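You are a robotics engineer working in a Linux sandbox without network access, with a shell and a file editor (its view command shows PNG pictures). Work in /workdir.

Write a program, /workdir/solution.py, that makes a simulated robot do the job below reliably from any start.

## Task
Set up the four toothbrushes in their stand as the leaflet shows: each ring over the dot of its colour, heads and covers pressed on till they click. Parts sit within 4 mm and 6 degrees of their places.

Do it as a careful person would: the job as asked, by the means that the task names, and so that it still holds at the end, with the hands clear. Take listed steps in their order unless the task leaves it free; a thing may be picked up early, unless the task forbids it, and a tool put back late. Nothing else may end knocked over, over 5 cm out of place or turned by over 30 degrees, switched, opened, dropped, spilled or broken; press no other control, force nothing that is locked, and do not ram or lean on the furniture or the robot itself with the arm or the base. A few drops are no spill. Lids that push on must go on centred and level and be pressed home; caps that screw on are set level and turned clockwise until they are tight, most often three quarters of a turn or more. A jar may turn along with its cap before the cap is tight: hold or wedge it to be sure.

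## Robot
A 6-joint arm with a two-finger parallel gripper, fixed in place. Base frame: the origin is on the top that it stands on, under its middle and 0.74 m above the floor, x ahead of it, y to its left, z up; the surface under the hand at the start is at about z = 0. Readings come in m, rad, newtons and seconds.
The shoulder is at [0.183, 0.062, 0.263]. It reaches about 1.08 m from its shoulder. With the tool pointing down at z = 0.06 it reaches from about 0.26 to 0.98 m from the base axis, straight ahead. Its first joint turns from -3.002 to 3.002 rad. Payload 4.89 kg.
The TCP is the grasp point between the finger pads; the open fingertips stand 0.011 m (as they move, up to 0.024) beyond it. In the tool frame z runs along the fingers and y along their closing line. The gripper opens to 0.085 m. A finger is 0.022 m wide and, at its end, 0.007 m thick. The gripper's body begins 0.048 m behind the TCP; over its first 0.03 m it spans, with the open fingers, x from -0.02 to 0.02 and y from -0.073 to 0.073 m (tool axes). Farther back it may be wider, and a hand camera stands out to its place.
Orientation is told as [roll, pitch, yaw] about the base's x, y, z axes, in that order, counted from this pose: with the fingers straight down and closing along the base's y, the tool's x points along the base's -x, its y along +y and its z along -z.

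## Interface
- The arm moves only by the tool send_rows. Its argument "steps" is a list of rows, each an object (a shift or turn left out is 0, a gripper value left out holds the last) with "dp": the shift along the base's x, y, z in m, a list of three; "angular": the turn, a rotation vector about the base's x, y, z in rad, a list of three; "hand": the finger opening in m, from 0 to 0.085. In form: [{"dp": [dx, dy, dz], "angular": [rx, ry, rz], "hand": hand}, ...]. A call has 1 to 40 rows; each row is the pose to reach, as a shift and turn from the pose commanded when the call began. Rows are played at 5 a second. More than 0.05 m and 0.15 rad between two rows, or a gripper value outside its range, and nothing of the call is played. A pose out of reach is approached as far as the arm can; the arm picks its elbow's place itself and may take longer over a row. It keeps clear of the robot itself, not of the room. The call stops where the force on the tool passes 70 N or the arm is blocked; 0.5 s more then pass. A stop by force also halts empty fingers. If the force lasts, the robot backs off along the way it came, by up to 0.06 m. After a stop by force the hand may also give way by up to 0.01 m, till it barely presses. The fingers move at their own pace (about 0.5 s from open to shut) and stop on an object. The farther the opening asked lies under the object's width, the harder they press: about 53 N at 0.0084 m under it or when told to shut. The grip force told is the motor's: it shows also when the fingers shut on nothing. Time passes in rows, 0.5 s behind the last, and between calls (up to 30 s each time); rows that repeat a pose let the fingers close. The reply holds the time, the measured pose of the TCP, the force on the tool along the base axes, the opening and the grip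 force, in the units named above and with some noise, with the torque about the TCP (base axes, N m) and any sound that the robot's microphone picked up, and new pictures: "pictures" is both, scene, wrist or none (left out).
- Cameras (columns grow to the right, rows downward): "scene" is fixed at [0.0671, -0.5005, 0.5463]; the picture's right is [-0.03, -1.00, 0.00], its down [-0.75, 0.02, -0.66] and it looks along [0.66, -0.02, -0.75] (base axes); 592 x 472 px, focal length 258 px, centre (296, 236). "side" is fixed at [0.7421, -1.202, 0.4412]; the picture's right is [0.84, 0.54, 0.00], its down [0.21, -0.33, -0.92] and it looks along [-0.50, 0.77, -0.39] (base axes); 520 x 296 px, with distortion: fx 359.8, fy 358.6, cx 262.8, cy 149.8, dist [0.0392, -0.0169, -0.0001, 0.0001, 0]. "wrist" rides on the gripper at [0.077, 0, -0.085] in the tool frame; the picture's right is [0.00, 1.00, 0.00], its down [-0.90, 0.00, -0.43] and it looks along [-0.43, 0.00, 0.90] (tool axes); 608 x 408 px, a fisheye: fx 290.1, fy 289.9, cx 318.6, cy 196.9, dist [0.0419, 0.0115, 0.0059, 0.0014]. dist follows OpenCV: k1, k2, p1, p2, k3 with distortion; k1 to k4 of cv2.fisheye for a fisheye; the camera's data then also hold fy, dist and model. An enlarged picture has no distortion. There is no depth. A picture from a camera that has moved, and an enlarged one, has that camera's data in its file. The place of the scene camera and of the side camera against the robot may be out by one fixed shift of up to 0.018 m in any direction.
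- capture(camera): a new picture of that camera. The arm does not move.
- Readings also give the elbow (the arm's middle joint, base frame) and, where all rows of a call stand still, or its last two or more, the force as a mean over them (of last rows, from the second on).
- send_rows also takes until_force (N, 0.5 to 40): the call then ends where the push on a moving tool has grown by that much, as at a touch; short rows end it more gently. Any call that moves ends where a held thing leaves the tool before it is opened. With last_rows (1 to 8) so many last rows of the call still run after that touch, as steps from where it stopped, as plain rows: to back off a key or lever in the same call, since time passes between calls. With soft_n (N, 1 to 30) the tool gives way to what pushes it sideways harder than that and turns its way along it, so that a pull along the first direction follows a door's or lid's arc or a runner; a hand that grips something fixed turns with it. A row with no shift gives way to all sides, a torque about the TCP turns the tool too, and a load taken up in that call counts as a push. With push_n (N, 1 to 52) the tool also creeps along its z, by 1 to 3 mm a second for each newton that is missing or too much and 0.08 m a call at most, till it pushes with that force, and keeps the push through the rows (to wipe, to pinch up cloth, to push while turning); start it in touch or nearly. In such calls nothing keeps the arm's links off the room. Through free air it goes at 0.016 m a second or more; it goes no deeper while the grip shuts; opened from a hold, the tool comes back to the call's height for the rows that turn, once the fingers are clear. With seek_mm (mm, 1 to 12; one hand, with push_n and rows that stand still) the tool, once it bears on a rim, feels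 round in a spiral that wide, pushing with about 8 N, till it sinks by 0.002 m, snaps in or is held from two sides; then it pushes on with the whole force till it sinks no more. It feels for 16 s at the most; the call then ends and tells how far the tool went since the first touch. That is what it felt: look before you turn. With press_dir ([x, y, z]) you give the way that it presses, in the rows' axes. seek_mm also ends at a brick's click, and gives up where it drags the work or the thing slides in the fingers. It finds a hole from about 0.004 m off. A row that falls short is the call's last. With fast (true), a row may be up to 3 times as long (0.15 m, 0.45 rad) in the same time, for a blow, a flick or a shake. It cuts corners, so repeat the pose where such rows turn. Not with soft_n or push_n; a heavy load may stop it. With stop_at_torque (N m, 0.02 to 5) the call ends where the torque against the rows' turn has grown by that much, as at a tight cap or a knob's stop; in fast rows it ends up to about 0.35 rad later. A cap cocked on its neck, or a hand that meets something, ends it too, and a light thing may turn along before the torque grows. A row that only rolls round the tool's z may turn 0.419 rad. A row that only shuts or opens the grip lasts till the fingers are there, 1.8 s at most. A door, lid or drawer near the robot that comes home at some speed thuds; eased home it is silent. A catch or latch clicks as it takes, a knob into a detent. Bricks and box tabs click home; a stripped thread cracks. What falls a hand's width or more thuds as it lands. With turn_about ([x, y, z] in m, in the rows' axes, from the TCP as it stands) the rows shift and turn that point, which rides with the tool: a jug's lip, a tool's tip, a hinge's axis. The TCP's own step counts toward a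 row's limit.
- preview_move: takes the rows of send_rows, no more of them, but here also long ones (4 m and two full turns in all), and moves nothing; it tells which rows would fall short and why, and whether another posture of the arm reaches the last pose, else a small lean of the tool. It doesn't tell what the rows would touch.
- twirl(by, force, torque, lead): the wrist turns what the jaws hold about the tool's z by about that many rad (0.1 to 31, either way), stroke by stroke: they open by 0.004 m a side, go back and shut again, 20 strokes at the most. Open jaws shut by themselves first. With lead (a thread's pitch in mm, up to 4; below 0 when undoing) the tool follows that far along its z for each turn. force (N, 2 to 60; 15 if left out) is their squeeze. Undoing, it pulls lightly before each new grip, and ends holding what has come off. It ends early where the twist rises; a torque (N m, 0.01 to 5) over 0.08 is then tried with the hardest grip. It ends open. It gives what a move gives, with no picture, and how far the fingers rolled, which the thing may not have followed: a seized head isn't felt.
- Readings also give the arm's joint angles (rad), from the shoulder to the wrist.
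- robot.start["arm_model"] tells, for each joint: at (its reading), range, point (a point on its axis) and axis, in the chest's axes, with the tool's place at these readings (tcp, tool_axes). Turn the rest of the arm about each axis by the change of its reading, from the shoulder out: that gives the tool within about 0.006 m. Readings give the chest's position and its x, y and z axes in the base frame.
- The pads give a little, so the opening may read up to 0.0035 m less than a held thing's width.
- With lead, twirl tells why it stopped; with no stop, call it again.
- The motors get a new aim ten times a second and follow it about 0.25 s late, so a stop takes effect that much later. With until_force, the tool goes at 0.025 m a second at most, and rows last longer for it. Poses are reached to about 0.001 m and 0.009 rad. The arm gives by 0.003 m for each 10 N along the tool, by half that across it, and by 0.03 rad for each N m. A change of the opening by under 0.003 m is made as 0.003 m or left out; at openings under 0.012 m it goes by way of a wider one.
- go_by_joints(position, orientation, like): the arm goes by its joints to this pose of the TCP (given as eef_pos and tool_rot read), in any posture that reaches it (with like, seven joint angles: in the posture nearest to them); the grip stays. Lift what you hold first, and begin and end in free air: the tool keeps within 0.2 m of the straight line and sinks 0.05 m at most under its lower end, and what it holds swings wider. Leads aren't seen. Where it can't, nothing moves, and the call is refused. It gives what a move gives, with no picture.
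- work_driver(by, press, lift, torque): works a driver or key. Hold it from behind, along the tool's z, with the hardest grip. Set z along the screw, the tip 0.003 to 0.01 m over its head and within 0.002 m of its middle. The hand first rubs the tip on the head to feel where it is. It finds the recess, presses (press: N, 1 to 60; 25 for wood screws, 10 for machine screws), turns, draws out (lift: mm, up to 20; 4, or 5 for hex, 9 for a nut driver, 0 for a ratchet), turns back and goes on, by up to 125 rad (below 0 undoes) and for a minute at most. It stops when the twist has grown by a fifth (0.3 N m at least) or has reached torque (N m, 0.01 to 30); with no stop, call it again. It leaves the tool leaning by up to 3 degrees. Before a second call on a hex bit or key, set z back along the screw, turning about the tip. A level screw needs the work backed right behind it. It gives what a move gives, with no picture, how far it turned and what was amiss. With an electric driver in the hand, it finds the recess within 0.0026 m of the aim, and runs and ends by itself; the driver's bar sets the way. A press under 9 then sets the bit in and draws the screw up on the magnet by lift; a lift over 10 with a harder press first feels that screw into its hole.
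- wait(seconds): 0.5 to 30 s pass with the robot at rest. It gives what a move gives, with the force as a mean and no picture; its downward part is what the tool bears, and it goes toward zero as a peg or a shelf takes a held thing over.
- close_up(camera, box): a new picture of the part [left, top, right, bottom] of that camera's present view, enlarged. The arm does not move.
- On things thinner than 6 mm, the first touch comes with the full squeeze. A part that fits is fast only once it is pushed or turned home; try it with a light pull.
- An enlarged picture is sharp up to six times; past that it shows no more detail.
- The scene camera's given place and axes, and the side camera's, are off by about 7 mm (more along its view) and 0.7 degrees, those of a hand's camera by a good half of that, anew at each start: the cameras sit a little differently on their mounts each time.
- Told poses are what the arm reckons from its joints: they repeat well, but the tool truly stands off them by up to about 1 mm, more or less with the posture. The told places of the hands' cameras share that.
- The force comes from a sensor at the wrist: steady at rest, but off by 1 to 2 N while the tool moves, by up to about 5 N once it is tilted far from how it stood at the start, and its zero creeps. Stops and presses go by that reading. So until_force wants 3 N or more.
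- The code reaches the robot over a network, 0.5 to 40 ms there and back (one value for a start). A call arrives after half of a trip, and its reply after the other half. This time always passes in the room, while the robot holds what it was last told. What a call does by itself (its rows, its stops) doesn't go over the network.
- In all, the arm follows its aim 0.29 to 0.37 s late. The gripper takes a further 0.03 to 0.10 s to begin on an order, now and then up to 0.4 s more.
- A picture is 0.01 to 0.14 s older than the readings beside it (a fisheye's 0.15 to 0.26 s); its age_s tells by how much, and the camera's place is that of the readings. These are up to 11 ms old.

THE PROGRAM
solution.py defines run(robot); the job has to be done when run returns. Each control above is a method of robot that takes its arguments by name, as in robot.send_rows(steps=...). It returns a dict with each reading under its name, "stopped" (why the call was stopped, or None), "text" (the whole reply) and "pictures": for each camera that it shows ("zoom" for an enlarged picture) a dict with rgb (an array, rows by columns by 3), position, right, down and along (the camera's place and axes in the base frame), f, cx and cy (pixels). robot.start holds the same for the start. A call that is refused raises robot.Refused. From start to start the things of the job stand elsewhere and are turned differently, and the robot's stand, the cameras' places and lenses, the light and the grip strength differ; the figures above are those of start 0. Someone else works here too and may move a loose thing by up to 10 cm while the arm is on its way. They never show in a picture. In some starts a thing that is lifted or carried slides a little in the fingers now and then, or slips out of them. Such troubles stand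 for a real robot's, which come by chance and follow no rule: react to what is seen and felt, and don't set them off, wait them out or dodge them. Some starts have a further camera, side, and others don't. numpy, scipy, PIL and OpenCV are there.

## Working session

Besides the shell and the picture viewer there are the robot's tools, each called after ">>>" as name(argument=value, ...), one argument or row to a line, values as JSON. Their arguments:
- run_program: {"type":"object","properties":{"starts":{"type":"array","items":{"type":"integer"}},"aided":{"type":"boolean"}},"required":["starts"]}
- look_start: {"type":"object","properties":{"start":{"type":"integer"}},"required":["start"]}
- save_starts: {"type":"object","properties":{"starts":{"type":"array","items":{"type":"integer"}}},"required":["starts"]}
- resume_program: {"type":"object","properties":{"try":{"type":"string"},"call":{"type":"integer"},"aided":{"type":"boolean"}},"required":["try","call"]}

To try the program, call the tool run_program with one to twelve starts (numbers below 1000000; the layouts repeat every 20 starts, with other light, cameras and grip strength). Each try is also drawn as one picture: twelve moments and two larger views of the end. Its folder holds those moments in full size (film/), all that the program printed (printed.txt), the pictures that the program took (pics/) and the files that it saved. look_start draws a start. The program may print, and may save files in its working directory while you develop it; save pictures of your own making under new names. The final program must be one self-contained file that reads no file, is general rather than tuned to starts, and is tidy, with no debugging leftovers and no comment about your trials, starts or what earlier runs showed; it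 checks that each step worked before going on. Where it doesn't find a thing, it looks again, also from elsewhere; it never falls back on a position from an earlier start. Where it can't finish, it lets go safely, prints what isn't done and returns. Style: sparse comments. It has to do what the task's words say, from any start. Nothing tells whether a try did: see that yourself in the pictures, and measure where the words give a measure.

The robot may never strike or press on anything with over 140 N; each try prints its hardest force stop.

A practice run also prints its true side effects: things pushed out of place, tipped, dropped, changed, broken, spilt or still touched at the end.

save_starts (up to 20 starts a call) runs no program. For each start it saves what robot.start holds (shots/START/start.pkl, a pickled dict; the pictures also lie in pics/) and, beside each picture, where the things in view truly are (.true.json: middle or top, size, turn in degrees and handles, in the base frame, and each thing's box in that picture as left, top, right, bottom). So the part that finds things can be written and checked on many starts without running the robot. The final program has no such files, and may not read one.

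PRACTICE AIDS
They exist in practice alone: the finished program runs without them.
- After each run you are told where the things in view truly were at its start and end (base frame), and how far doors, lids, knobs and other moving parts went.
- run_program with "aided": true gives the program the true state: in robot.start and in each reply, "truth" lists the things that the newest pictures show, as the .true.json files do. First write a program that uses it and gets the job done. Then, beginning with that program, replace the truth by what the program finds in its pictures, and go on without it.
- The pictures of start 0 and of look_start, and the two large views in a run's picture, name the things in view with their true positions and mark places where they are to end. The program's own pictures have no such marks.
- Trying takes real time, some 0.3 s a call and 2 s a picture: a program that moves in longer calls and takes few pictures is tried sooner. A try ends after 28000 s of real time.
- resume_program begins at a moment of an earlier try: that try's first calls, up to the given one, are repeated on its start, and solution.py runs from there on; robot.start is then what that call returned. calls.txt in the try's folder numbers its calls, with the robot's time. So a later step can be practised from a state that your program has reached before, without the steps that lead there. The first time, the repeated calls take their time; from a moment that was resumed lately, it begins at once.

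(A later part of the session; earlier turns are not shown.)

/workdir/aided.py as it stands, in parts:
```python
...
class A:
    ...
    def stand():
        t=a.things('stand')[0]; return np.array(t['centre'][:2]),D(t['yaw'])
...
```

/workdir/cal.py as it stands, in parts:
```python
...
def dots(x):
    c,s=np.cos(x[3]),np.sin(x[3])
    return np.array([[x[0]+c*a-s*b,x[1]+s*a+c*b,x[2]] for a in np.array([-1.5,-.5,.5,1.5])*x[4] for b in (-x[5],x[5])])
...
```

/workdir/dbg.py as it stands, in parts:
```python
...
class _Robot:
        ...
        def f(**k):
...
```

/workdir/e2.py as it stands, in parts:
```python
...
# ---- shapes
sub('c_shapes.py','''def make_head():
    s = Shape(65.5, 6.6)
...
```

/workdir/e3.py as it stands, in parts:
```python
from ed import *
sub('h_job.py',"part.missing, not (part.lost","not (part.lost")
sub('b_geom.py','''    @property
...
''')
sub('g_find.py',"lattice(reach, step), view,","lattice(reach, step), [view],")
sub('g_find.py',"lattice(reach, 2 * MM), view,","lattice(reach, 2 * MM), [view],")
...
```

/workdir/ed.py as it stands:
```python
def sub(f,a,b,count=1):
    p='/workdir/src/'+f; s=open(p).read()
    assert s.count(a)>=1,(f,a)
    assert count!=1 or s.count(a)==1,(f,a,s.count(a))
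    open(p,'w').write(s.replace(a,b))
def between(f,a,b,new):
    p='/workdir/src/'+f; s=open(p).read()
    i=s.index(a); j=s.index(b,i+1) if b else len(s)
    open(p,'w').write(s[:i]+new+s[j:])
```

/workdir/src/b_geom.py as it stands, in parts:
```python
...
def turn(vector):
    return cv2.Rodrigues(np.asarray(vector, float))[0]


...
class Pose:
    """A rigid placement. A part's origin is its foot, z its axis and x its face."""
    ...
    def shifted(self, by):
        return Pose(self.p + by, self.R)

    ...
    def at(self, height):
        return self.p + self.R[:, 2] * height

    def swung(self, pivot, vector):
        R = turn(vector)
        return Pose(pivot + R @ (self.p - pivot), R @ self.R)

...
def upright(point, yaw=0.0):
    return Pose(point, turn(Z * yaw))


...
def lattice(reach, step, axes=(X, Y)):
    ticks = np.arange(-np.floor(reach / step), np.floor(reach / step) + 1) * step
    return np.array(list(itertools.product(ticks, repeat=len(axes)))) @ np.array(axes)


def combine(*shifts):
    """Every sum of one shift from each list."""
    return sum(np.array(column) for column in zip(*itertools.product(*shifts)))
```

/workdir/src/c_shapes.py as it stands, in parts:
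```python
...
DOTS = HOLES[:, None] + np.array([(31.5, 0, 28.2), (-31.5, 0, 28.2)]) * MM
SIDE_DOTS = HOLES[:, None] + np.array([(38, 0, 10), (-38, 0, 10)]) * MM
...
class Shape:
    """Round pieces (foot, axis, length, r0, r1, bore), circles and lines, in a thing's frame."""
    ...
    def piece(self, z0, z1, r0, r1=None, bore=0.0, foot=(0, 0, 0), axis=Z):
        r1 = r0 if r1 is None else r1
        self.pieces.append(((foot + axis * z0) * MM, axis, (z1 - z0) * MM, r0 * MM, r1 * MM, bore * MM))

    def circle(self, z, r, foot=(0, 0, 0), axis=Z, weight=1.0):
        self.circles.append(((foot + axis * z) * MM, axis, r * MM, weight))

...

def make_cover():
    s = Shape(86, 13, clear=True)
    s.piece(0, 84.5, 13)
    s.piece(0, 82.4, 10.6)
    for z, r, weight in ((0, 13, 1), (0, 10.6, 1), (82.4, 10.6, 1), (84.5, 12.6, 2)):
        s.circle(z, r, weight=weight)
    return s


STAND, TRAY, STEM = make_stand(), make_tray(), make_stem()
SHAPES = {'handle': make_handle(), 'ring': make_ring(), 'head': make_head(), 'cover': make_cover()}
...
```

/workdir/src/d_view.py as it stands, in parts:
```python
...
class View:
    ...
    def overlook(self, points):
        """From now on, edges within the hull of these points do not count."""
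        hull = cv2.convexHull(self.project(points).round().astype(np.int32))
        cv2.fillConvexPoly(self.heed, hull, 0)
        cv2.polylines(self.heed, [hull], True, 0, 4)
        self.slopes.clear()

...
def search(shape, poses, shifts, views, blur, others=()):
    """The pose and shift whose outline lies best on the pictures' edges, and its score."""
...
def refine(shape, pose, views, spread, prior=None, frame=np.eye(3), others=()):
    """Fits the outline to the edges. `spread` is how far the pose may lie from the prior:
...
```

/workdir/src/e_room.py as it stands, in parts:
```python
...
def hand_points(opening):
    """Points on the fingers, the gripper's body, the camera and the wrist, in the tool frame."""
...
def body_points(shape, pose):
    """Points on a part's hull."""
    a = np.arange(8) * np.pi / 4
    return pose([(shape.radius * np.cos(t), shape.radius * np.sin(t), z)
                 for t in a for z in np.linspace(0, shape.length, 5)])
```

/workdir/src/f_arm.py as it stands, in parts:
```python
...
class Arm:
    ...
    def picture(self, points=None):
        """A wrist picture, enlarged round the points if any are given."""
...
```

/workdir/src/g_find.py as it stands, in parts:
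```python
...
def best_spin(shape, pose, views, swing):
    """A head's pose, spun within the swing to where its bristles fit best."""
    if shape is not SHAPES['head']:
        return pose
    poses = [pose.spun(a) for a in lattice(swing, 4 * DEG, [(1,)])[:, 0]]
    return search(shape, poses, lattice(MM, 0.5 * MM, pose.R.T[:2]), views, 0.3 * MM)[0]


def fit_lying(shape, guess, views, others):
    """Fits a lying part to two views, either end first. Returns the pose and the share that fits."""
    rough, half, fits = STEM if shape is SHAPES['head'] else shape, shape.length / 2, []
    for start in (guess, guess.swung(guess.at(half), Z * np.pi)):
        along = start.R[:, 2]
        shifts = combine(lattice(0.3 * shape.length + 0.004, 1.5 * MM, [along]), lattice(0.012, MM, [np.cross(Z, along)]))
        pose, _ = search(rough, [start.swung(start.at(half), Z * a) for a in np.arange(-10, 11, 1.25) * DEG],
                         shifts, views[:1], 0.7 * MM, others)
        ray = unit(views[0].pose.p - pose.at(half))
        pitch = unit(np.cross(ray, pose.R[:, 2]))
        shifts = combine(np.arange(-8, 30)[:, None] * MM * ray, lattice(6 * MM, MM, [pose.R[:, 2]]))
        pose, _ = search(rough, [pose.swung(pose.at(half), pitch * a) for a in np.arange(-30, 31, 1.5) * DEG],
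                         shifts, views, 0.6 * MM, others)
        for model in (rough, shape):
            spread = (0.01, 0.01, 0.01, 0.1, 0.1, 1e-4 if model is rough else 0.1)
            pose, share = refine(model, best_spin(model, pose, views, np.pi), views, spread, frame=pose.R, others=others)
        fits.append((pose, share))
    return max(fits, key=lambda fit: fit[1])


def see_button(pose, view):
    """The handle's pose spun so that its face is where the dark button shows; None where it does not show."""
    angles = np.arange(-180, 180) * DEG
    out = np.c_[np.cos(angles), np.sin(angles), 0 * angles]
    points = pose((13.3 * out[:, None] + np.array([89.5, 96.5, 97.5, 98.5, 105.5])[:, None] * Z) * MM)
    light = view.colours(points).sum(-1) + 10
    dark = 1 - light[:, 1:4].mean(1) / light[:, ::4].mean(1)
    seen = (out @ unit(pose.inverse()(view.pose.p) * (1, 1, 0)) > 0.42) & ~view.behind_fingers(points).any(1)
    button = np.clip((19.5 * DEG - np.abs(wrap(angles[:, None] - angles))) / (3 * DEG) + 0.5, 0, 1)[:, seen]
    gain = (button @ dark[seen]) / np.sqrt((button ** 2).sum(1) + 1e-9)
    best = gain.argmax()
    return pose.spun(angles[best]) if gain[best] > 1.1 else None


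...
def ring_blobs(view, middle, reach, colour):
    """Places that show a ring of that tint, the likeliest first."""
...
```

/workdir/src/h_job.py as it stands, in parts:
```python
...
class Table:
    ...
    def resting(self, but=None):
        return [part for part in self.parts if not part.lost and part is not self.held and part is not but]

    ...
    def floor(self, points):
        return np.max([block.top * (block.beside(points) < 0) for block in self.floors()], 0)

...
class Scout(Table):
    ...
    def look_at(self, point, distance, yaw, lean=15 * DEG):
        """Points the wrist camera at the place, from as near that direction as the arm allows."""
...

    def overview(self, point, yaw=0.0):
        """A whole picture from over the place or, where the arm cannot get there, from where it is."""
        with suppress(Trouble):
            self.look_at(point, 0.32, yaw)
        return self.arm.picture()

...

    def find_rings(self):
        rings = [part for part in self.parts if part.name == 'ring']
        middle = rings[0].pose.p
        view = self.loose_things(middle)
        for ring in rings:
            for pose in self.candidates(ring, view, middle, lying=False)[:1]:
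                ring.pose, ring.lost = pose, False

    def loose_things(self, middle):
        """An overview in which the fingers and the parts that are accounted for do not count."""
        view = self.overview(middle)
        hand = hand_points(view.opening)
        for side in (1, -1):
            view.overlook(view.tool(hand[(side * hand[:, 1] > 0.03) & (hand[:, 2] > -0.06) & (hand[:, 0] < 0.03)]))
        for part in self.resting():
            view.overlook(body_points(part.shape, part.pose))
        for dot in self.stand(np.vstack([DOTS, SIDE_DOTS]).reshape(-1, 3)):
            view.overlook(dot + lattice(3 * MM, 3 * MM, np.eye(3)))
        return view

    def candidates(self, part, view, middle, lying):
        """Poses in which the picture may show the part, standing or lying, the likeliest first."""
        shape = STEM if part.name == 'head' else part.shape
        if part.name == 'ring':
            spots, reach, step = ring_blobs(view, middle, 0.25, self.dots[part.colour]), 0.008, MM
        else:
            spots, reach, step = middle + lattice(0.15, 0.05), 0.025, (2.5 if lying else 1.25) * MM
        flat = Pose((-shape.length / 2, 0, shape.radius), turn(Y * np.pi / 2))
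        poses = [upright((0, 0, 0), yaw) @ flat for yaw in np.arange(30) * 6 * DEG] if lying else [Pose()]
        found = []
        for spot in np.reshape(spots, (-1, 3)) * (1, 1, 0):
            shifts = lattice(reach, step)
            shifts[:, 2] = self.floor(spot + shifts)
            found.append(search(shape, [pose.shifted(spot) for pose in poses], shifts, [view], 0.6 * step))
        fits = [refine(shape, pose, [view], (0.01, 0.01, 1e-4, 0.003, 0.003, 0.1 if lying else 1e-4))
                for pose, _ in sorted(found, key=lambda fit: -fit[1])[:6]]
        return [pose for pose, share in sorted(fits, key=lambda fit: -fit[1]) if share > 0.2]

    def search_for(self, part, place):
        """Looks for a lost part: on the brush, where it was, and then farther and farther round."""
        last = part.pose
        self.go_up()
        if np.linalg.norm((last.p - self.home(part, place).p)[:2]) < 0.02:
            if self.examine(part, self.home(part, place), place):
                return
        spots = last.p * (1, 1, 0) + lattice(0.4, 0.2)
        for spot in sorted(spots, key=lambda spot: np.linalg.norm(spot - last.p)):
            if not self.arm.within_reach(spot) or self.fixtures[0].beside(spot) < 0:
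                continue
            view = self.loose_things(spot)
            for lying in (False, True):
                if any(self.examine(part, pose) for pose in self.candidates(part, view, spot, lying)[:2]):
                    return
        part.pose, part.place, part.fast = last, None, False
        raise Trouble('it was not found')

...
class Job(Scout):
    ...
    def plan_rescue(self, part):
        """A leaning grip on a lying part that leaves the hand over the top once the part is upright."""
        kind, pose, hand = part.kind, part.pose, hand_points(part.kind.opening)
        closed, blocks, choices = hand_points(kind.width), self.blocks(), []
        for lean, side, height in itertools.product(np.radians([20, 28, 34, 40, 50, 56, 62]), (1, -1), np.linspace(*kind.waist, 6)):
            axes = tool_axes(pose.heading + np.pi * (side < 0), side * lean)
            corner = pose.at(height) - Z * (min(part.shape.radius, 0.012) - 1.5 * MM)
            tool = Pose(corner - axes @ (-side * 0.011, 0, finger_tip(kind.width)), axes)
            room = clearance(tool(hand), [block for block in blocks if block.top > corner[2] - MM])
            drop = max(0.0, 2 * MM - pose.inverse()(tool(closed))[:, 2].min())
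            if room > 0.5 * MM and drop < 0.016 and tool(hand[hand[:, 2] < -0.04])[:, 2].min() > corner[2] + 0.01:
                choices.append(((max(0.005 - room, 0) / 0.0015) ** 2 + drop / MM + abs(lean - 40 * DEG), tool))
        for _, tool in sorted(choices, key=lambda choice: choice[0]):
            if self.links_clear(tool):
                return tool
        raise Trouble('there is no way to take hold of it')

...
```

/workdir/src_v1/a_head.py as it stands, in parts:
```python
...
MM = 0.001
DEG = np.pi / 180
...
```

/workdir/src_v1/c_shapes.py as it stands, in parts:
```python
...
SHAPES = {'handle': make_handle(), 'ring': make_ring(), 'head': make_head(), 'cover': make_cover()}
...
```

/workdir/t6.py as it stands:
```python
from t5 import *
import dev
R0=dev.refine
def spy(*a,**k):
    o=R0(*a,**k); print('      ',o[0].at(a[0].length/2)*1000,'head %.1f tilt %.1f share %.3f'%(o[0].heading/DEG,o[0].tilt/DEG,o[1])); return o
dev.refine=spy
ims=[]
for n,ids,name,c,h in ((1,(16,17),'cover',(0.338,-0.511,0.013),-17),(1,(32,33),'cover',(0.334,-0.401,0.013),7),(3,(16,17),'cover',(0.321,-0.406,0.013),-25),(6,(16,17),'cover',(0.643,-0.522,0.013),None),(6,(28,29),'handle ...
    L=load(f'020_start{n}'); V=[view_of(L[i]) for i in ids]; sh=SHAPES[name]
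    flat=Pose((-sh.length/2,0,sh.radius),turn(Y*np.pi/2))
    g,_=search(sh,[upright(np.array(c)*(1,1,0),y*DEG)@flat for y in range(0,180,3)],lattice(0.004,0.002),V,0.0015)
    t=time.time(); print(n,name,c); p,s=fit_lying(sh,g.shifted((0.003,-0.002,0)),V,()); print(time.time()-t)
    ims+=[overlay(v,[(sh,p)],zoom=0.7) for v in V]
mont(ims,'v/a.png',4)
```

View /workdir/v/a.png

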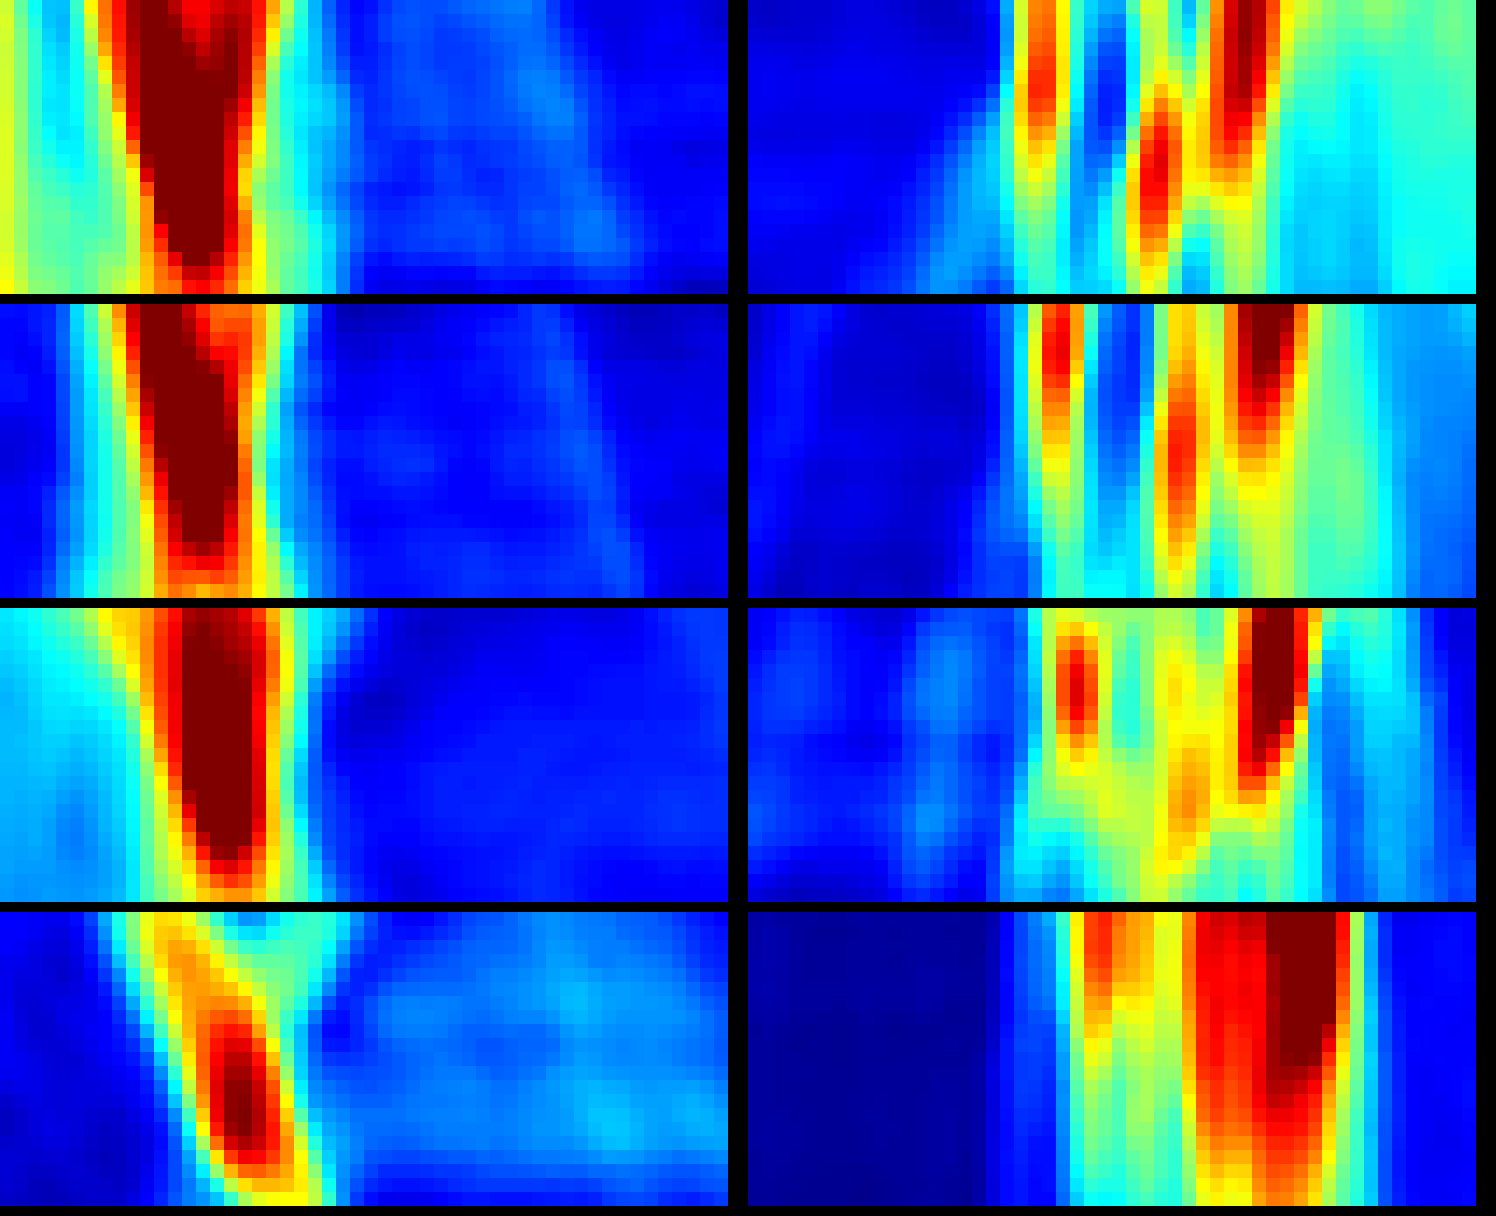

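```bash
cd /workdir && cat > t10.py <<'E'
from t8 import *
def cov(ro,ri,C):
    s=Shape(86,13,clear=True); s.piece(0,84.5,ro); s.piece(0,82.4,ri)
    for z,r,w in C: s.circle(z,r,weight=w)
    return s
for name,sh in dict(old=SHAPES['cover'],a=cov(13,10.6,((0,13,1),(0,10.6,1),(82.4,10.6,1.5),(84.5,12.6,1.5),(86,10.6,1))),
   b=cov(12.9,10.6,((0,12.9,1),(0,10.6,1),(82.6,10.5,2),(84.7,12.5,1.5),(86.2,10.8,1))),
   c=cov(12.9,10.6,((0,12.9,1.5),(82.6,10.5,2),(84.7,12.5,1.5),(86.2,11.2,1))),
   d=cov(12.9,10.6,((0,12.9,1),(0,10.6,1),(82.6,10.5,2),(84.7,12.5,1.5),(86.2,10.2,1)))).items():
    out=[]
    for V,g in D:
        r=[]
        for st in (g,g.swung(g.at(0.043),Z*np.pi)):
            p,sc=search(sh,[st.swung(st.at(0.043),Z*a*DEG) for a in (-1,-.5,0,.5,1)],combine(lattice(0.004,0.0004,[st.R[:,2]]),lattice(0.002,0.0004,[np.cross(Z,st.R[:,2])])),V,0.0003)
            p,q=refine(sh,p,V,(0.01,0.01,0.01,0.1,0.1,1e-4),frame=p.R); r.append('%.2f,%.2f(z%.1f)'%(sc,q,p.at(0.043)[2]*1000))
        out.append('/'.join(r))
    print(name,*out,'standing',np.mean([refine(sh,p,[v],(0.01,0.01,1e-4,0.003,0.003,1e-4))[1] for v,p in S]).round(3))
E
python3 t10.py
```

```text
old 0.63,0.45(z12.5)/0.58,0.39(z12.4) 0.57,0.46(z10.9)/0.52,0.45(z10.7) 0.60,0.41(z10.8)/0.57,0.44(z10.7) 0.57,0.49(z13.1)/0.56,0.44(z13.0) standing 0.738
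a 0.62,0.46(z11.0)/0.54,0.42(z10.6) 0.57,0.47(z10.9)/0.49,0.39(z10.7) 0.60,0.39(z12.7)/0.51,0.38(z10.6) 0.58,0.49(z13.0)/0.53,0.40(z13.0) standing 0.695
b 0.62,0.46(z12.6)/0.54,0.40(z10.7) 0.58,0.43(z11.2)/0.48,0.34(z11.6) 0.62,0.41(z12.8)/0.51,0.35(z10.3) 0.59,0.46(z13.1)/0.51,0.38(z13.2) standing 0.683
c 0.61,0.49(z12.7)/0.53,0.41(z10.6) 0.57,0.44(z11.1)/0.47,0.36(z11.0) 0.61,0.42(z12.4)/0.50,0.35(z11.3) 0.60,0.50(z13.1)/0.50,0.38(z13.1) standing 0.662
d 0.62,0.47(z12.6)/0.54,0.40(z10.7) 0.59,0.43(z11.2)/0.48,0.34(z11.6) 0.62,0.43(z12.7)/0.51,0.35(z10.3) 0.59,0.48(z13.1)/0.51,0.39(z13.2) standing 0.693
```

```bash
cd /workdir && cat > e4.py <<'E'
from ed import *
between('c_shapes.py','def make_cover','STAND, TRAY, STEM','''def make_cover():
    s = Shape(86, 13, clear=True)
    s.piece(0, 84.5, 12.95)
    s.piece(0, 82.4, 10.6)
    for z, r, weight in ((0, 12.95, 1), (0, 10.6, 1), (82.5, 10.55, 2), (84.6, 12.55, 1.5), (86.1, 10.2, 1)):
        s.circle(z, r, weight=weight)
    return s


''')
between('g_find.py',"        for model in (rough, shape):","def see_button",'''        spread = (0.01, 0.01, 0.01, 0.1, 0.1, 1e-4)
        pose, _ = refine(rough, pose, views, spread, frame=pose.R, others=others)
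        shifts = combine(lattice(1.2 * MM, 0.4 * MM, pose.R.T[:2]), lattice(4 * MM, 0.4 * MM, pose.R.T[2:]))
        fits.append(search(shape, [best_spin(shape, pose, views, np.pi)], shifts, views, 0.3 * MM, others))
    pose, _ = max(fits, key=lambda fit: fit[1])
    return refine(shape, pose, views, spread, frame=pose.R, others=others)


''')
between('h_job.py',"    def find_rings","    def search_for",'''    def find_rings(self):
        rings = [part for part in self.parts if part.name == 'ring']
        middle = rings[0].pose.p
        views = self.loose_things(middle, 0.16)
        for ring in rings:
            for pose in self.candidates(ring, views, middle, lying=False)[:1]:
                ring.pose, ring.lost = pose, False

    def loose_things(self, middle, reach):
        """Two views of the place, in which the fingers and what is accounted for do not count."""
        views = []
        for side in sorted((1, -1), key=lambda side: side * (middle - self.arm.tool.p)[1]):
            view = self.overview(middle + side * 0.07 * Y, enlarged=middle + lattice(reach, reach))
            hand = hand_points(view.opening)
            for finger in (1, -1):
                view.overlook(view.tool(hand[(finger * hand[:, 1] > 0.03) & (hand[:, 2] > -0.06) & (hand[:, 0] < 0.03)]))
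            for part in self.resting():
                view.overlook(body_points(part.shape, part.pose))
            for dot in self.stand(np.vstack([DOTS, SIDE_DOTS]).reshape(-1, 3)):
                view.overlook(dot + lattice(3 * MM, 3 * MM, np.eye(3)))
            views.append(view)
        return views

    def candidates(self, part, views, middle, lying):
        """Poses in which the pictures may show the part, standing or lying, the likeliest first."""
        shape = STEM if part.name == 'head' else part.shape
        if part.name == 'ring':
            spots = [blob for view in views for blob in ring_blobs(view, middle, 0.2, self.dots[part.colour])]
            reach, step = 0.012, MM
        else:
            spots, reach, step = middle + lattice(0.1, 0.05), 0.025, (2 if lying else 1) * MM
        flat = Pose((-shape.length / 2, 0, shape.radius), turn(Y * np.pi / 2))
        poses = [upright((0, 0, 0), yaw) @ flat for yaw in np.arange(40) * 4.5 * DEG] if lying else [Pose()]
        found = []
        for spot in np.reshape(spots, (-1, 3)) * (1, 1, 0):
            shifts = lattice(reach, step)
            shifts[:, 2] = self.floor(spot + shifts)
            found.append(search(shape, [pose.shifted(spot) for pose in poses], shifts, views, 0.6 * step))
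        fits = [refine(shape, pose, views, (0.01, 0.01, 1e-4, 0.003, 0.003, 0.1 if lying else 1e-4))
                for pose, _ in sorted(found, key=lambda fit: -fit[1])[:5]]
        return [pose for pose, share in sorted(fits, key=lambda fit: -fit[1]) if share > 0.2]

''')
sub('h_job.py',"""            view = self.loose_things(spot)
""","""            views = self.loose_things(spot, 0.14)
""")
sub('h_job.py',"self.candidates(part, view, spot, lying)","self.candidates(part, views, spot, lying)")
sub('h_job.py','''    def overview(self, point, yaw=0.0):
        """A whole picture from over the place or, where the arm cannot get there, from where it is."""
        with suppress(Trouble):
            self.look_at(point, 0.32, yaw)
        return self.arm.picture()''','''    def overview(self, point, yaw=0.0, enlarged=None):
        """A picture from over the place or, where the arm cannot get there, from where it is."""
        with suppress(Trouble):
            self.look_at(point, 0.32, yaw)
        return self.arm.picture(enlarged)''')
sub('h_job.py',"""            corner = pose.at(height) - Z * (min(part.shape.radius, 0.012) - 1.5 * MM)
""","""            corner = pose.at(height) - Z * min(part.shape.radius, 0.012)
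            corner[2] = max(corner[2], self.floor(corner)) + 1.5 * MM
""")
E
python3 e4.py && python3 t6.py 2>&1 | grep -v '^[0-9.]*$' && python3 build.py dbg.py
```

```text
1 cover (0.338, -0.511, 0.013)
       [ 333.81 -509.32   11.88] head 163.9 tilt 92.0 share 0.358
       [ 337.77 -510.3    12.53] head -16.6 tilt 89.8 share 0.462
       [ 337.77 -510.3    12.53] head -16.6 tilt 89.8 share 0.460
1 cover (0.334, -0.401, 0.013)
       [ 333.98 -400.8    10.97] head 7.3 tilt 90.0 share 0.458
       [ 331.63 -401.36    9.88] head -173.2 tilt 88.2 share 0.292
       [ 333.98 -400.8    10.96] head 7.3 tilt 90.0 share 0.459
3 cover (0.321, -0.406, 0.013)
       [ 321.15 -405.33   13.17] head 154.8 tilt 89.8 share 0.417
       [ 323.57 -406.92    8.75] head -24.5 tilt 86.8 share 0.325
       [ 321.26 -404.9    12.46] head 154.8 tilt 89.4 share 0.428
6 cover (0.643, -0.522, 0.013)
       [ 643.96 -522.03   13.05] head 55.3 tilt 89.4 share 0.487
       [ 643.67 -522.55   13.42] head -124.6 tilt 87.6 share 0.335
       [ 643.96 -522.03   13.05] head 55.3 tilt 89.4 share 0.489
6 handle (0.125, -0.667, 0.014)
       [ 125.99 -667.37   13.42] head 83.3 tilt 90.0 share 0.698
       [ 119.38 -701.15   10.61] head -99.0 tilt 92.0 share 0.332
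       [ 126.   -667.37   13.44] head 83.3 tilt 90.0 share 0.698
```

>>> run_program(
  starts=[0,1,2,3,4,5,6,7],
  aided=true,
)

```text
start 0: the program ran to its end; ended at 993 s after 750 calls; force stops 0; side effects: none; picture: runs/021_start0/film.png
truly, at the start (base frame, m): toothbrush stand middle [0.351, -0.481, 0.018], turned -157.0 degrees; toothbrush handle middle [0.247, -0.88, 0.078], turned 90.0 degrees; blue marker ring middle [0.409, -0.815, 0.004], turned 111.0 degrees; toothbrush handle middle [0.247, -0.82, 0.078], turned 90.0 degrees; pink marker ring middle [0.323, -0.88, 0.008], turned 90.0 degrees; toothbrush handle middle [0.247, -0.76, 0.078], turned 90.0 degrees; green marker ring middle [0.323, -0.7, 0.008], turned 90.0 degrees; toothbrush handle middle [0.247, -0.7, 0.078], turned 90.0 degrees; orange marker ring middle [0.348, -0.815, 0.008], turned -17.0 degrees; sonic brush head middle [0.324, -0.3, 0.037], turned 90.0 degrees; travel cover middle [0.247, -0.3, 0.047], turned 90.0 degrees; sonic brush head middle [0.324, -0.24, 0.037], turned 90.0 degrees; travel cover middle [0.247, -0.24, 0.047], turned 90.0 degrees; sonic brush head middle [0.324, -0.18, 0.037], turned 90.0 degrees; travel cover middle [0.247, -0.18, 0.047], turned 90.0 degrees; sonic brush head middle [0.324, -0.12, 0.037], turned 90.0 degrees
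truly, at the end (base frame, m): toothbrush stand middle [0.351, -0.481, 0.018], turned -157.0 degrees; toothbrush handle middle [0.268, -0.516, 0.082], turned -158.0 degrees; blue marker ring middle [0.434, -0.446, 0.13], turned 142.0 degrees; toothbrush handle middle [0.323, -0.493, 0.082], turned -157.0 degrees; pink marker ring middle [0.379, -0.469, 0.13], turned -56.0 degrees; toothbrush handle middle [0.379, -0.469, 0.082], turned -159.0 degrees; green marker ring middle [0.322, -0.492, 0.13], turned -120.0 degrees; toothbrush handle middle [0.434, -0.446, 0.082], turned -158.0 degrees; orange marker ring middle [0.268, -0.516, 0.13], turned 65.0 degrees; sonic brush head middle [0.433, -0.445, 0.168], turned -158.0 degrees; travel cover middle [0.434, -0.446, 0.163], turned 122.0 degrees; sonic brush head middle [0.322, -0.492, 0.168], turned -157.0 degrees; travel cover middle [0.379, -0.469, 0.163], turned -159.0 degrees; sonic brush head middle [0.379, -0.468, 0.168], turned -158.0 degrees; travel cover middle [0.323, -0.493, 0.163], turned -97.0 degrees; sonic brush head middle [0.268, -0.515, 0.168], turned -157.0 degrees
real 1675 s, cpu 46 s, pictures 108

start 1: the program ran to its end; ended at 2066 s after 1552 calls; force stops 0; side effects: none; picture: runs/021_start1/film.png
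truly, at the start (base frame, m): toothbrush stand middle [0.238, -0.542, 0.018], turned 73.0 degrees; toothbrush handle middle [0.197, -0.93, 0.078], turned 90.0 degrees; blue marker ring middle [0.243, -0.785, 0.008], turned -2.0 degrees; toothbrush handle middle [0.197, -0.87, 0.078], turned 90.0 degrees; pink marker ring middle [0.273, -0.93, 0.008], turned 90.0 degrees; toothbrush handle middle [0.197, -0.81, 0.078], turned 90.0 degrees; green marker ring middle [0.273, -0.75, 0.008], turned 90.0 degrees; toothbrush handle middle [0.197, -0.75, 0.078], turned 90.0 degrees; orange marker ring middle [0.339, -0.781, 0.004], turned -108.0 degrees; sonic brush head middle [0.268, -0.352, 0.037], turned 84.0 degrees; travel cover middle [0.191, -0.343, 0.047], turned 84.0 degrees; sonic brush head middle [0.274, -0.292, 0.037], turned 84.0 degrees; travel cover middle [0.198, -0.284, 0.047], turned 84.0 degrees; sonic brush head middle [0.281, -0.232, 0.037], turned 84.0 degrees; travel cover middle [0.204, -0.224, 0.047], turned 84.0 degrees; sonic brush head middle [0.287, -0.173, 0.037], turned 84.0 degrees
truly, at the end (base frame, m): toothbrush stand middle [0.238, -0.542, 0.018], turned 73.0 degrees; toothbrush handle middle [0.264, -0.456, 0.082], turned 70.0 degrees; blue marker ring middle [0.211, -0.627, 0.13], turned 61.0 degrees; toothbrush handle middle [0.247, -0.514, 0.082], turned 72.0 degrees; pink marker ring middle [0.228, -0.571, 0.13], turned -178.0 degrees; toothbrush handle middle [0.228, -0.571, 0.082], turned 73.0 degrees; green marker ring middle [0.247, -0.514, 0.13], turned -168.0 degrees; toothbrush handle middle [0.211, -0.628, 0.082], turned 73.0 degrees; orange marker ring middle [0.264, -0.456, 0.13], turned -160.0 degrees; sonic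 brush head middle [0.212, -0.628, 0.168], turned 72.0 degrees; travel cover middle [0.191, -0.343, 0.047], turned 84.0 degrees; sonic brush head middle [0.229, -0.571, 0.168], turned 73.0 degrees; travel cover middle [0.198, -0.284, 0.047], turned 84.0 degrees; sonic brush head middle [0.247, -0.514, 0.168], turned 73.0 degrees; travel cover middle [0.204, -0.224, 0.047], turned 84.0 degrees; sonic brush head middle [0.388, -0.315, 0.033], turned -120.0 degrees
head 3 it would not go in
real 3861 s, cpu 80 s, pictures 157

start 2: the program ran to its end; ended at 672 s after 455 calls; force stops 0; side effects: none; picture: runs/021_start2/film.png
truly, at the start (base frame, m): toothbrush stand middle [0.328, -0.578, 0.018], turned -4.0 degrees; toothbrush handle middle [0.297, -0.88, 0.078], turned 90.0 degrees; blue marker ring middle [0.393, -0.742, 0.008], turned 119.0 degrees; toothbrush handle middle [0.297, -0.82, 0.078], turned 90.0 degrees; pink marker ring middle [0.373, -0.88, 0.008], turned 90.0 degrees; toothbrush handle middle [0.297, -0.76, 0.078], turned 90.0 degrees; green marker ring middle [0.373, -0.7, 0.008], turned 90.0 degrees; toothbrush handle middle [0.297, -0.7, 0.078], turned 90.0 degrees; orange marker ring middle [0.373, -0.82, 0.008], turned 90.0 degrees; sonic brush head middle [0.374, -0.3, 0.037], turned 90.0 degrees; travel cover middle [0.297, -0.3, 0.047], turned 90.0 degrees; sonic brush head middle [0.374, -0.24, 0.037], turned 90.0 degrees; travel cover middle [0.297, -0.24, 0.047], turned 90.0 degrees; sonic brush head middle [0.374, -0.18, 0.037], turned 90.0 degrees; travel cover middle [0.297, -0.18, 0.047], turned 90.0 degrees; sonic brush head middle [0.374, -0.12, 0.037], turned 90.0 degrees
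truly, at the end (base frame, m): toothbrush stand middle [0.328, -0.578, 0.018], turned -4.0 degrees; toothbrush handle middle [0.418, -0.585, 0.082], turned -4.0 degrees; blue marker ring middle [0.24, -0.572, 0.13], turned 103.0 degrees; toothbrush handle middle [0.358, -0.58, 0.082], turned -3.0 degrees; pink marker ring middle [0.298, -0.577, 0.13], turned 68.0 degrees; toothbrush handle middle [0.298, -0.576, 0.082], turned -3.0 degrees; green marker ring middle [0.358, -0.58, 0.13], turned 6.0 degrees; toothbrush handle middle [0.239, -0.572, 0.082], turned -4.0 degrees; orange marker ring middle [0.419, -0.584, 0.13], turned -44.0 degrees; sonic brush head middle [0.239, -0.572, 0.168], turned -4.0 degrees; travel cover middle [0.239, -0.572, 0.163], turned -14.0 degrees; sonic brush head middle [0.298, -0.577, 0.168], turned -5.0 degrees; travel cover middle [0.298, -0.576, 0.163], turned -4.0 degrees; sonic brush head middle [0.358, -0.581, 0.168], turned -3.0 degrees; travel cover middle [0.358, -0.58, 0.163], turned -94.0 degrees; sonic brush head middle [0.418, -0.585, 0.168], turned -4.0 degrees
real 936 s, cpu 32 s, pictures 83

start 3: the program ran to its end; ended at 1232 s after 926 calls; force stops 0; side effects: none; picture: runs/021_start3/film.png
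truly, at the start (base frame, m): toothbrush stand middle [0.357, -0.539, 0.018], turned 174.0 degrees; toothbrush handle middle [0.31, -0.85, 0.078], turned 97.0 degrees; blue marker ring middle [0.498, -0.742, 0.004], turned 157.0 degrees; toothbrush handle middle [0.302, -0.79, 0.078], turned 97.0 degrees; pink marker ring middle [0.385, -0.841, 0.008], turned 97.0 degrees; toothbrush handle middle [0.295, -0.731, 0.078], turned 97.0 degrees; green marker ring middle [0.363, -0.662, 0.008], turned 97.0 degrees; toothbrush handle middle [0.288, -0.671, 0.078], turned 97.0 degrees; orange marker ring middle [0.461, -0.805, 0.004], turned 15.0 degrees; sonic brush head middle [0.374, -0.3, 0.037], turned 90.0 degrees; travel cover middle [0.297, -0.3, 0.047], turned 90.0 degrees; sonic brush head middle [0.374, -0.24, 0.037], turned 90.0 degrees; travel cover middle [0.297, -0.24, 0.047], turned 90.0 degrees; sonic brush head middle [0.374, -0.18, 0.037], turned 90.0 degrees; travel cover middle [0.297, -0.18, 0.047], turned 90.0 degrees; sonic brush head middle [0.374, -0.12, 0.037], turned 90.0 degrees
truly, at the end (base frame, m): toothbrush stand middle [0.357, -0.539, 0.018], turned 174.0 degrees; toothbrush handle middle [0.268, -0.53, 0.082], turned 174.0 degrees; blue marker ring middle [0.446, -0.549, 0.13], turned -33.0 degrees; toothbrush handle middle [0.328, -0.536, 0.082], turned 175.0 degrees; pink marker ring middle [0.387, -0.544, 0.13], turned -139.0 degrees; toothbrush handle middle [0.387, -0.543, 0.082], turned 172.0 degrees; green marker ring middle [0.328, -0.537, 0.13], turned -119.0 degrees; toothbrush handle middle [0.446, -0.549, 0.082], turned 172.0 degrees; orange marker ring middle [0.268, -0.53, 0.13], turned 159.0 degrees; sonic brush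 head middle [0.516, -0.191, 0.033], turned -90.0 degrees; travel cover middle [0.297, -0.299, 0.047], turned 90.0 degrees; sonic brush head middle [0.516, -0.301, 0.033], turned -60.0 degrees; travel cover middle [0.297, -0.239, 0.047], turned 90.0 degrees; sonic brush head middle [0.373, -0.179, 0.037], turned 90.0 degrees; travel cover middle [0.297, -0.179, 0.047], turned 90.0 degrees; sonic brush head middle [0.373, -0.119, 0.037], turned 90.0 degrees
head 0 it would not go in
real 2086 s, cpu 51 s, pictures 102

start 4: the program ran to its end; ended at 2075 s after 1596 calls; force stops 0; side effects: none; picture: runs/021_start4/film.png
truly, at the start (base frame, m): toothbrush stand middle [0.396, -0.557, 0.018], turned 133.0 degrees; toothbrush handle middle [0.297, -0.93, 0.078], turned 90.0 degrees; blue marker ring middle [0.387, -0.869, 0.008], turned 63.0 degrees; toothbrush handle middle [0.297, -0.87, 0.078], turned 90.0 degrees; pink marker ring middle [0.373, -0.93, 0.008], turned 90.0 degrees; toothbrush handle middle [0.297, -0.81, 0.078], turned 90.0 degrees; green marker ring middle [0.373, -0.75, 0.008], turned 90.0 degrees; toothbrush handle middle [0.297, -0.75, 0.078], turned 90.0 degrees; orange marker ring middle [0.432, -0.857, 0.004], turned 3.0 degrees; sonic brush head middle [0.374, -0.35, 0.037], turned 90.0 degrees; travel cover middle [0.297, -0.35, 0.047], turned 90.0 degrees; sonic brush head middle [0.374, -0.29, 0.037], turned 90.0 degrees; travel cover middle [0.297, -0.29, 0.047], turned 90.0 degrees; sonic brush head middle [0.374, -0.23, 0.037], turned 90.0 degrees; travel cover middle [0.297, -0.23, 0.047], turned 90.0 degrees; sonic brush head middle [0.374, -0.17, 0.037], turned 90.0 degrees
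truly, at the end (base frame, m): toothbrush stand middle [0.396, -0.557, 0.018], turned 133.0 degrees; toothbrush handle middle [0.334, -0.491, 0.082], turned 135.0 degrees; blue marker ring middle [0.458, -0.622, 0.13], turned 107.0 degrees; toothbrush handle middle [0.376, -0.535, 0.082], turned 133.0 degrees; pink marker ring middle [0.416, -0.579, 0.13], turned 141.0 degrees; toothbrush handle middle [0.416, -0.579, 0.082], turned 132.0 degrees; green marker ring middle [0.376, -0.536, 0.13], turned 43.0 degrees; toothbrush handle middle [0.458, -0.622, 0.082], turned 134.0 degrees; orange marker ring middle [0.333, -0.491, 0.13], turned 116.0 degrees; sonic brush head middle [0.513, -0.242, 0.033], turned -90.0 degrees; travel cover middle [0.297, -0.349, 0.047], turned 90.0 degrees; sonic brush head middle [0.458, -0.622, 0.168], turned 133.0 degrees; travel cover middle [0.297, -0.289, 0.047], turned 90.0 degrees; sonic brush head middle [0.513, -0.357, 0.033], turned -90.0 degrees; travel cover middle [0.297, -0.229, 0.047], turned 90.0 degrees; sonic brush head middle [0.373, -0.169, 0.037], turned 90.0 degrees
head 1 it would not go in
real 3723 s, cpu 81 s, pictures 159

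start 5: the program ran to its end; ended at 2151 s after 1702 calls; force stops 0; side effects: none; picture: runs/021_start5/film.png
truly, at the start (base frame, m): toothbrush stand middle [0.42, -0.538, 0.018], turned 67.0 degrees; toothbrush handle middle [0.293, -0.918, 0.078], turned 90.0 degrees; blue marker ring middle [0.448, -0.861, 0.004], turned -123.0 degrees; toothbrush handle middle [0.294, -0.858, 0.078], turned 90.0 degrees; pink marker ring middle [0.369, -0.918, 0.008], turned 90.0 degrees; toothbrush handle middle [0.294, -0.798, 0.078], turned 90.0 degrees; green marker ring middle [0.37, -0.738, 0.008], turned 90.0 degrees; toothbrush handle middle [0.294, -0.738, 0.078], turned 90.0 degrees; orange marker ring middle [0.448, -0.756, 0.004], turned -2.0 degrees; sonic brush head middle [0.374, -0.35, 0.037], turned 90.0 degrees; travel cover middle [0.297, -0.35, 0.047], turned 90.0 degrees; sonic brush head middle [0.374, -0.29, 0.037], turned 90.0 degrees; travel cover middle [0.297, -0.29, 0.047], turned 90.0 degrees; sonic brush head middle [0.374, -0.23, 0.037], turned 90.0 degrees; travel cover middle [0.297, -0.23, 0.047], turned 90.0 degrees; sonic brush head middle [0.374, -0.17, 0.037], turned 90.0 degrees
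truly, at the end (base frame, m): toothbrush stand middle [0.42, -0.538, 0.018], turned 67.0 degrees; toothbrush handle middle [0.455, -0.456, 0.082], turned 69.0 degrees; blue marker ring middle [0.386, -0.621, 0.13], turned -111.0 degrees; toothbrush handle middle [0.432, -0.51, 0.082], turned 66.0 degrees; pink marker ring middle [0.409, -0.567, 0.13], turned 106.0 degrees; toothbrush handle middle [0.408, -0.566, 0.082], turned 67.0 degrees; green marker ring middle [0.432, -0.51, 0.13], turned 80.0 degrees; toothbrush handle middle [0.386, -0.621, 0.082], turned 65.0 degrees; orange marker ring middle [0.455, -0.456, 0.13], turned -44.0 degrees; sonic brush head middle [0.386, -0.622, 0.168], turned 67.0 degrees; travel cover middle [0.297, -0.349, 0.047], turned 90.0 degrees; sonic brush head middle [0.515, -0.277, 0.033], turned -91.0 degrees; travel cover middle [0.297, -0.289, 0.047], turned 90.0 degrees; sonic brush head middle [0.409, -0.567, 0.168], turned 67.0 degrees; travel cover middle [0.296, -0.229, 0.047], turned 90.0 degrees; sonic brush head middle [0.373, -0.169, 0.037], turned 90.0 degrees
head 2 it would not go in
real 3818 s, cpu 87 s, pictures 160

start 6: the program ran to its end; ended at 430 s after 167 calls; force stops 0; side effects: none; picture: runs/021_start6/film.png
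truly, at the start (base frame, m): toothbrush stand middle [0.323, -0.565, 0.018], turned 133.0 degrees; toothbrush handle middle [0.297, -0.93, 0.078], turned 90.0 degrees; blue marker ring middle [0.355, -0.801, 0.008], turned 137.0 degrees; toothbrush handle middle [0.297, -0.87, 0.078], turned 90.0 degrees; pink marker ring middle [0.373, -0.93, 0.008], turned 90.0 degrees; toothbrush handle middle [0.297, -0.81, 0.078], turned 90.0 degrees; green marker ring middle [0.373, -0.75, 0.008], turned 90.0 degrees; toothbrush handle middle [0.297, -0.75, 0.078], turned 90.0 degrees; orange marker ring middle [0.451, -0.833, 0.004], turned -3.0 degrees; sonic brush head middle [0.374, -0.35, 0.037], turned 90.0 degrees; travel cover middle [0.297, -0.35, 0.047], turned 90.0 degrees; sonic brush head middle [0.374, -0.29, 0.037], turned 90.0 degrees; travel cover middle [0.297, -0.29, 0.047], turned 90.0 degrees; sonic brush head middle [0.374, -0.23, 0.037], turned 90.0 degrees; travel cover middle [0.297, -0.23, 0.047], turned 90.0 degrees; sonic brush head middle [0.374, -0.17, 0.037], turned 90.0 degrees
truly, at the end (base frame, m): toothbrush stand middle [0.323, -0.565, 0.018], turned 133.0 degrees; toothbrush handle middle [0.301, -0.899, 0.078], turned 85.0 degrees; blue marker ring middle [0.359, -0.786, 0.008], turned 136.0 degrees; toothbrush handle middle [0.303, -0.544, 0.082], turned 133.0 degrees; pink marker ring middle [0.376, -0.915, 0.008], turned 89.0 degrees; toothbrush handle middle [0.343, -0.587, 0.082], turned 133.0 degrees; green marker ring middle [0.378, -0.735, 0.008], turned 89.0 degrees; toothbrush handle middle [0.384, -0.631, 0.082], turned 133.0 degrees; orange marker ring middle [0.451, -0.833, 0.004], turned -3.0 degrees; sonic brush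 head middle [0.374, -0.35, 0.037], turned 90.0 degrees; travel cover middle [0.297, -0.35, 0.047], turned 90.0 degrees; sonic brush head middle [0.374, -0.29, 0.037], turned 90.0 degrees; travel cover middle [0.297, -0.29, 0.047], turned 90.0 degrees; sonic brush head middle [0.374, -0.23, 0.037], turned 90.0 degrees; travel cover middle [0.297, -0.23, 0.047], turned 90.0 degrees; sonic brush head middle [0.374, -0.17, 0.037], turned 90.0 degrees
handle 3 there is no way to take hold of it
real 504 s, cpu 98 s, pictures 62

start 7: the program ran to its end; ended at 1145 s after 824 calls; force stops 0; side effects: none; picture: runs/021_start7/film.png
truly, at the start (base frame, m): toothbrush stand middle [0.356, -0.527, 0.018], turned 50.0 degrees; toothbrush handle middle [0.297, -0.93, 0.078], turned 90.0 degrees; blue marker ring middle [0.354, -0.869, 0.008], turned -48.0 degrees; toothbrush handle middle [0.297, -0.87, 0.078], turned 90.0 degrees; pink marker ring middle [0.373, -0.93, 0.008], turned 90.0 degrees; toothbrush handle middle [0.297, -0.81, 0.078], turned 90.0 degrees; green marker ring middle [0.373, -0.75, 0.008], turned 90.0 degrees; toothbrush handle middle [0.297, -0.75, 0.078], turned 90.0 degrees; orange marker ring middle [0.445, -0.79, 0.004], turned -145.0 degrees; sonic brush head middle [0.374, -0.35, 0.037], turned 90.0 degrees; travel cover middle [0.297, -0.35, 0.047], turned 90.0 degrees; sonic brush head middle [0.374, -0.29, 0.037], turned 90.0 degrees; travel cover middle [0.297, -0.29, 0.047], turned 90.0 degrees; sonic brush head middle [0.374, -0.23, 0.037], turned 90.0 degrees; travel cover middle [0.297, -0.23, 0.047], turned 90.0 degrees; sonic brush head middle [0.374, -0.17, 0.037], turned 90.0 degrees
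truly, at the end (base frame, m): toothbrush stand middle [0.356, -0.527, 0.018], turned 50.0 degrees; toothbrush handle middle [0.413, -0.458, 0.082], turned 49.0 degrees; blue marker ring middle [0.297, -0.596, 0.13], turned -38.0 degrees; toothbrush handle middle [0.375, -0.504, 0.082], turned 48.0 degrees; pink marker ring middle [0.336, -0.551, 0.13], turned 118.0 degrees; toothbrush handle middle [0.336, -0.551, 0.082], turned 48.0 degrees; green marker ring middle [0.375, -0.505, 0.13], turned 49.0 degrees; toothbrush handle middle [0.297, -0.596, 0.082], turned 50.0 degrees; orange marker ring middle [0.414, -0.457, 0.13], turned 116.0 degrees; sonic brush head middle [0.298, -0.596, 0.168], turned 50.0 degrees; travel cover middle [0.297, -0.596, 0.163], turned 39.0 degrees; sonic brush head middle [0.337, -0.551, 0.168], turned 49.0 degrees; travel cover middle [0.336, -0.551, 0.163], turned 49.0 degrees; sonic brush head middle [0.375, -0.505, 0.168], turned 49.0 degrees; travel cover middle [0.375, -0.504, 0.163], turned -41.0 degrees; sonic brush head middle [0.414, -0.458, 0.168], turned 50.0 degrees
real 1971 s, cpu 48 s, pictures 109
```

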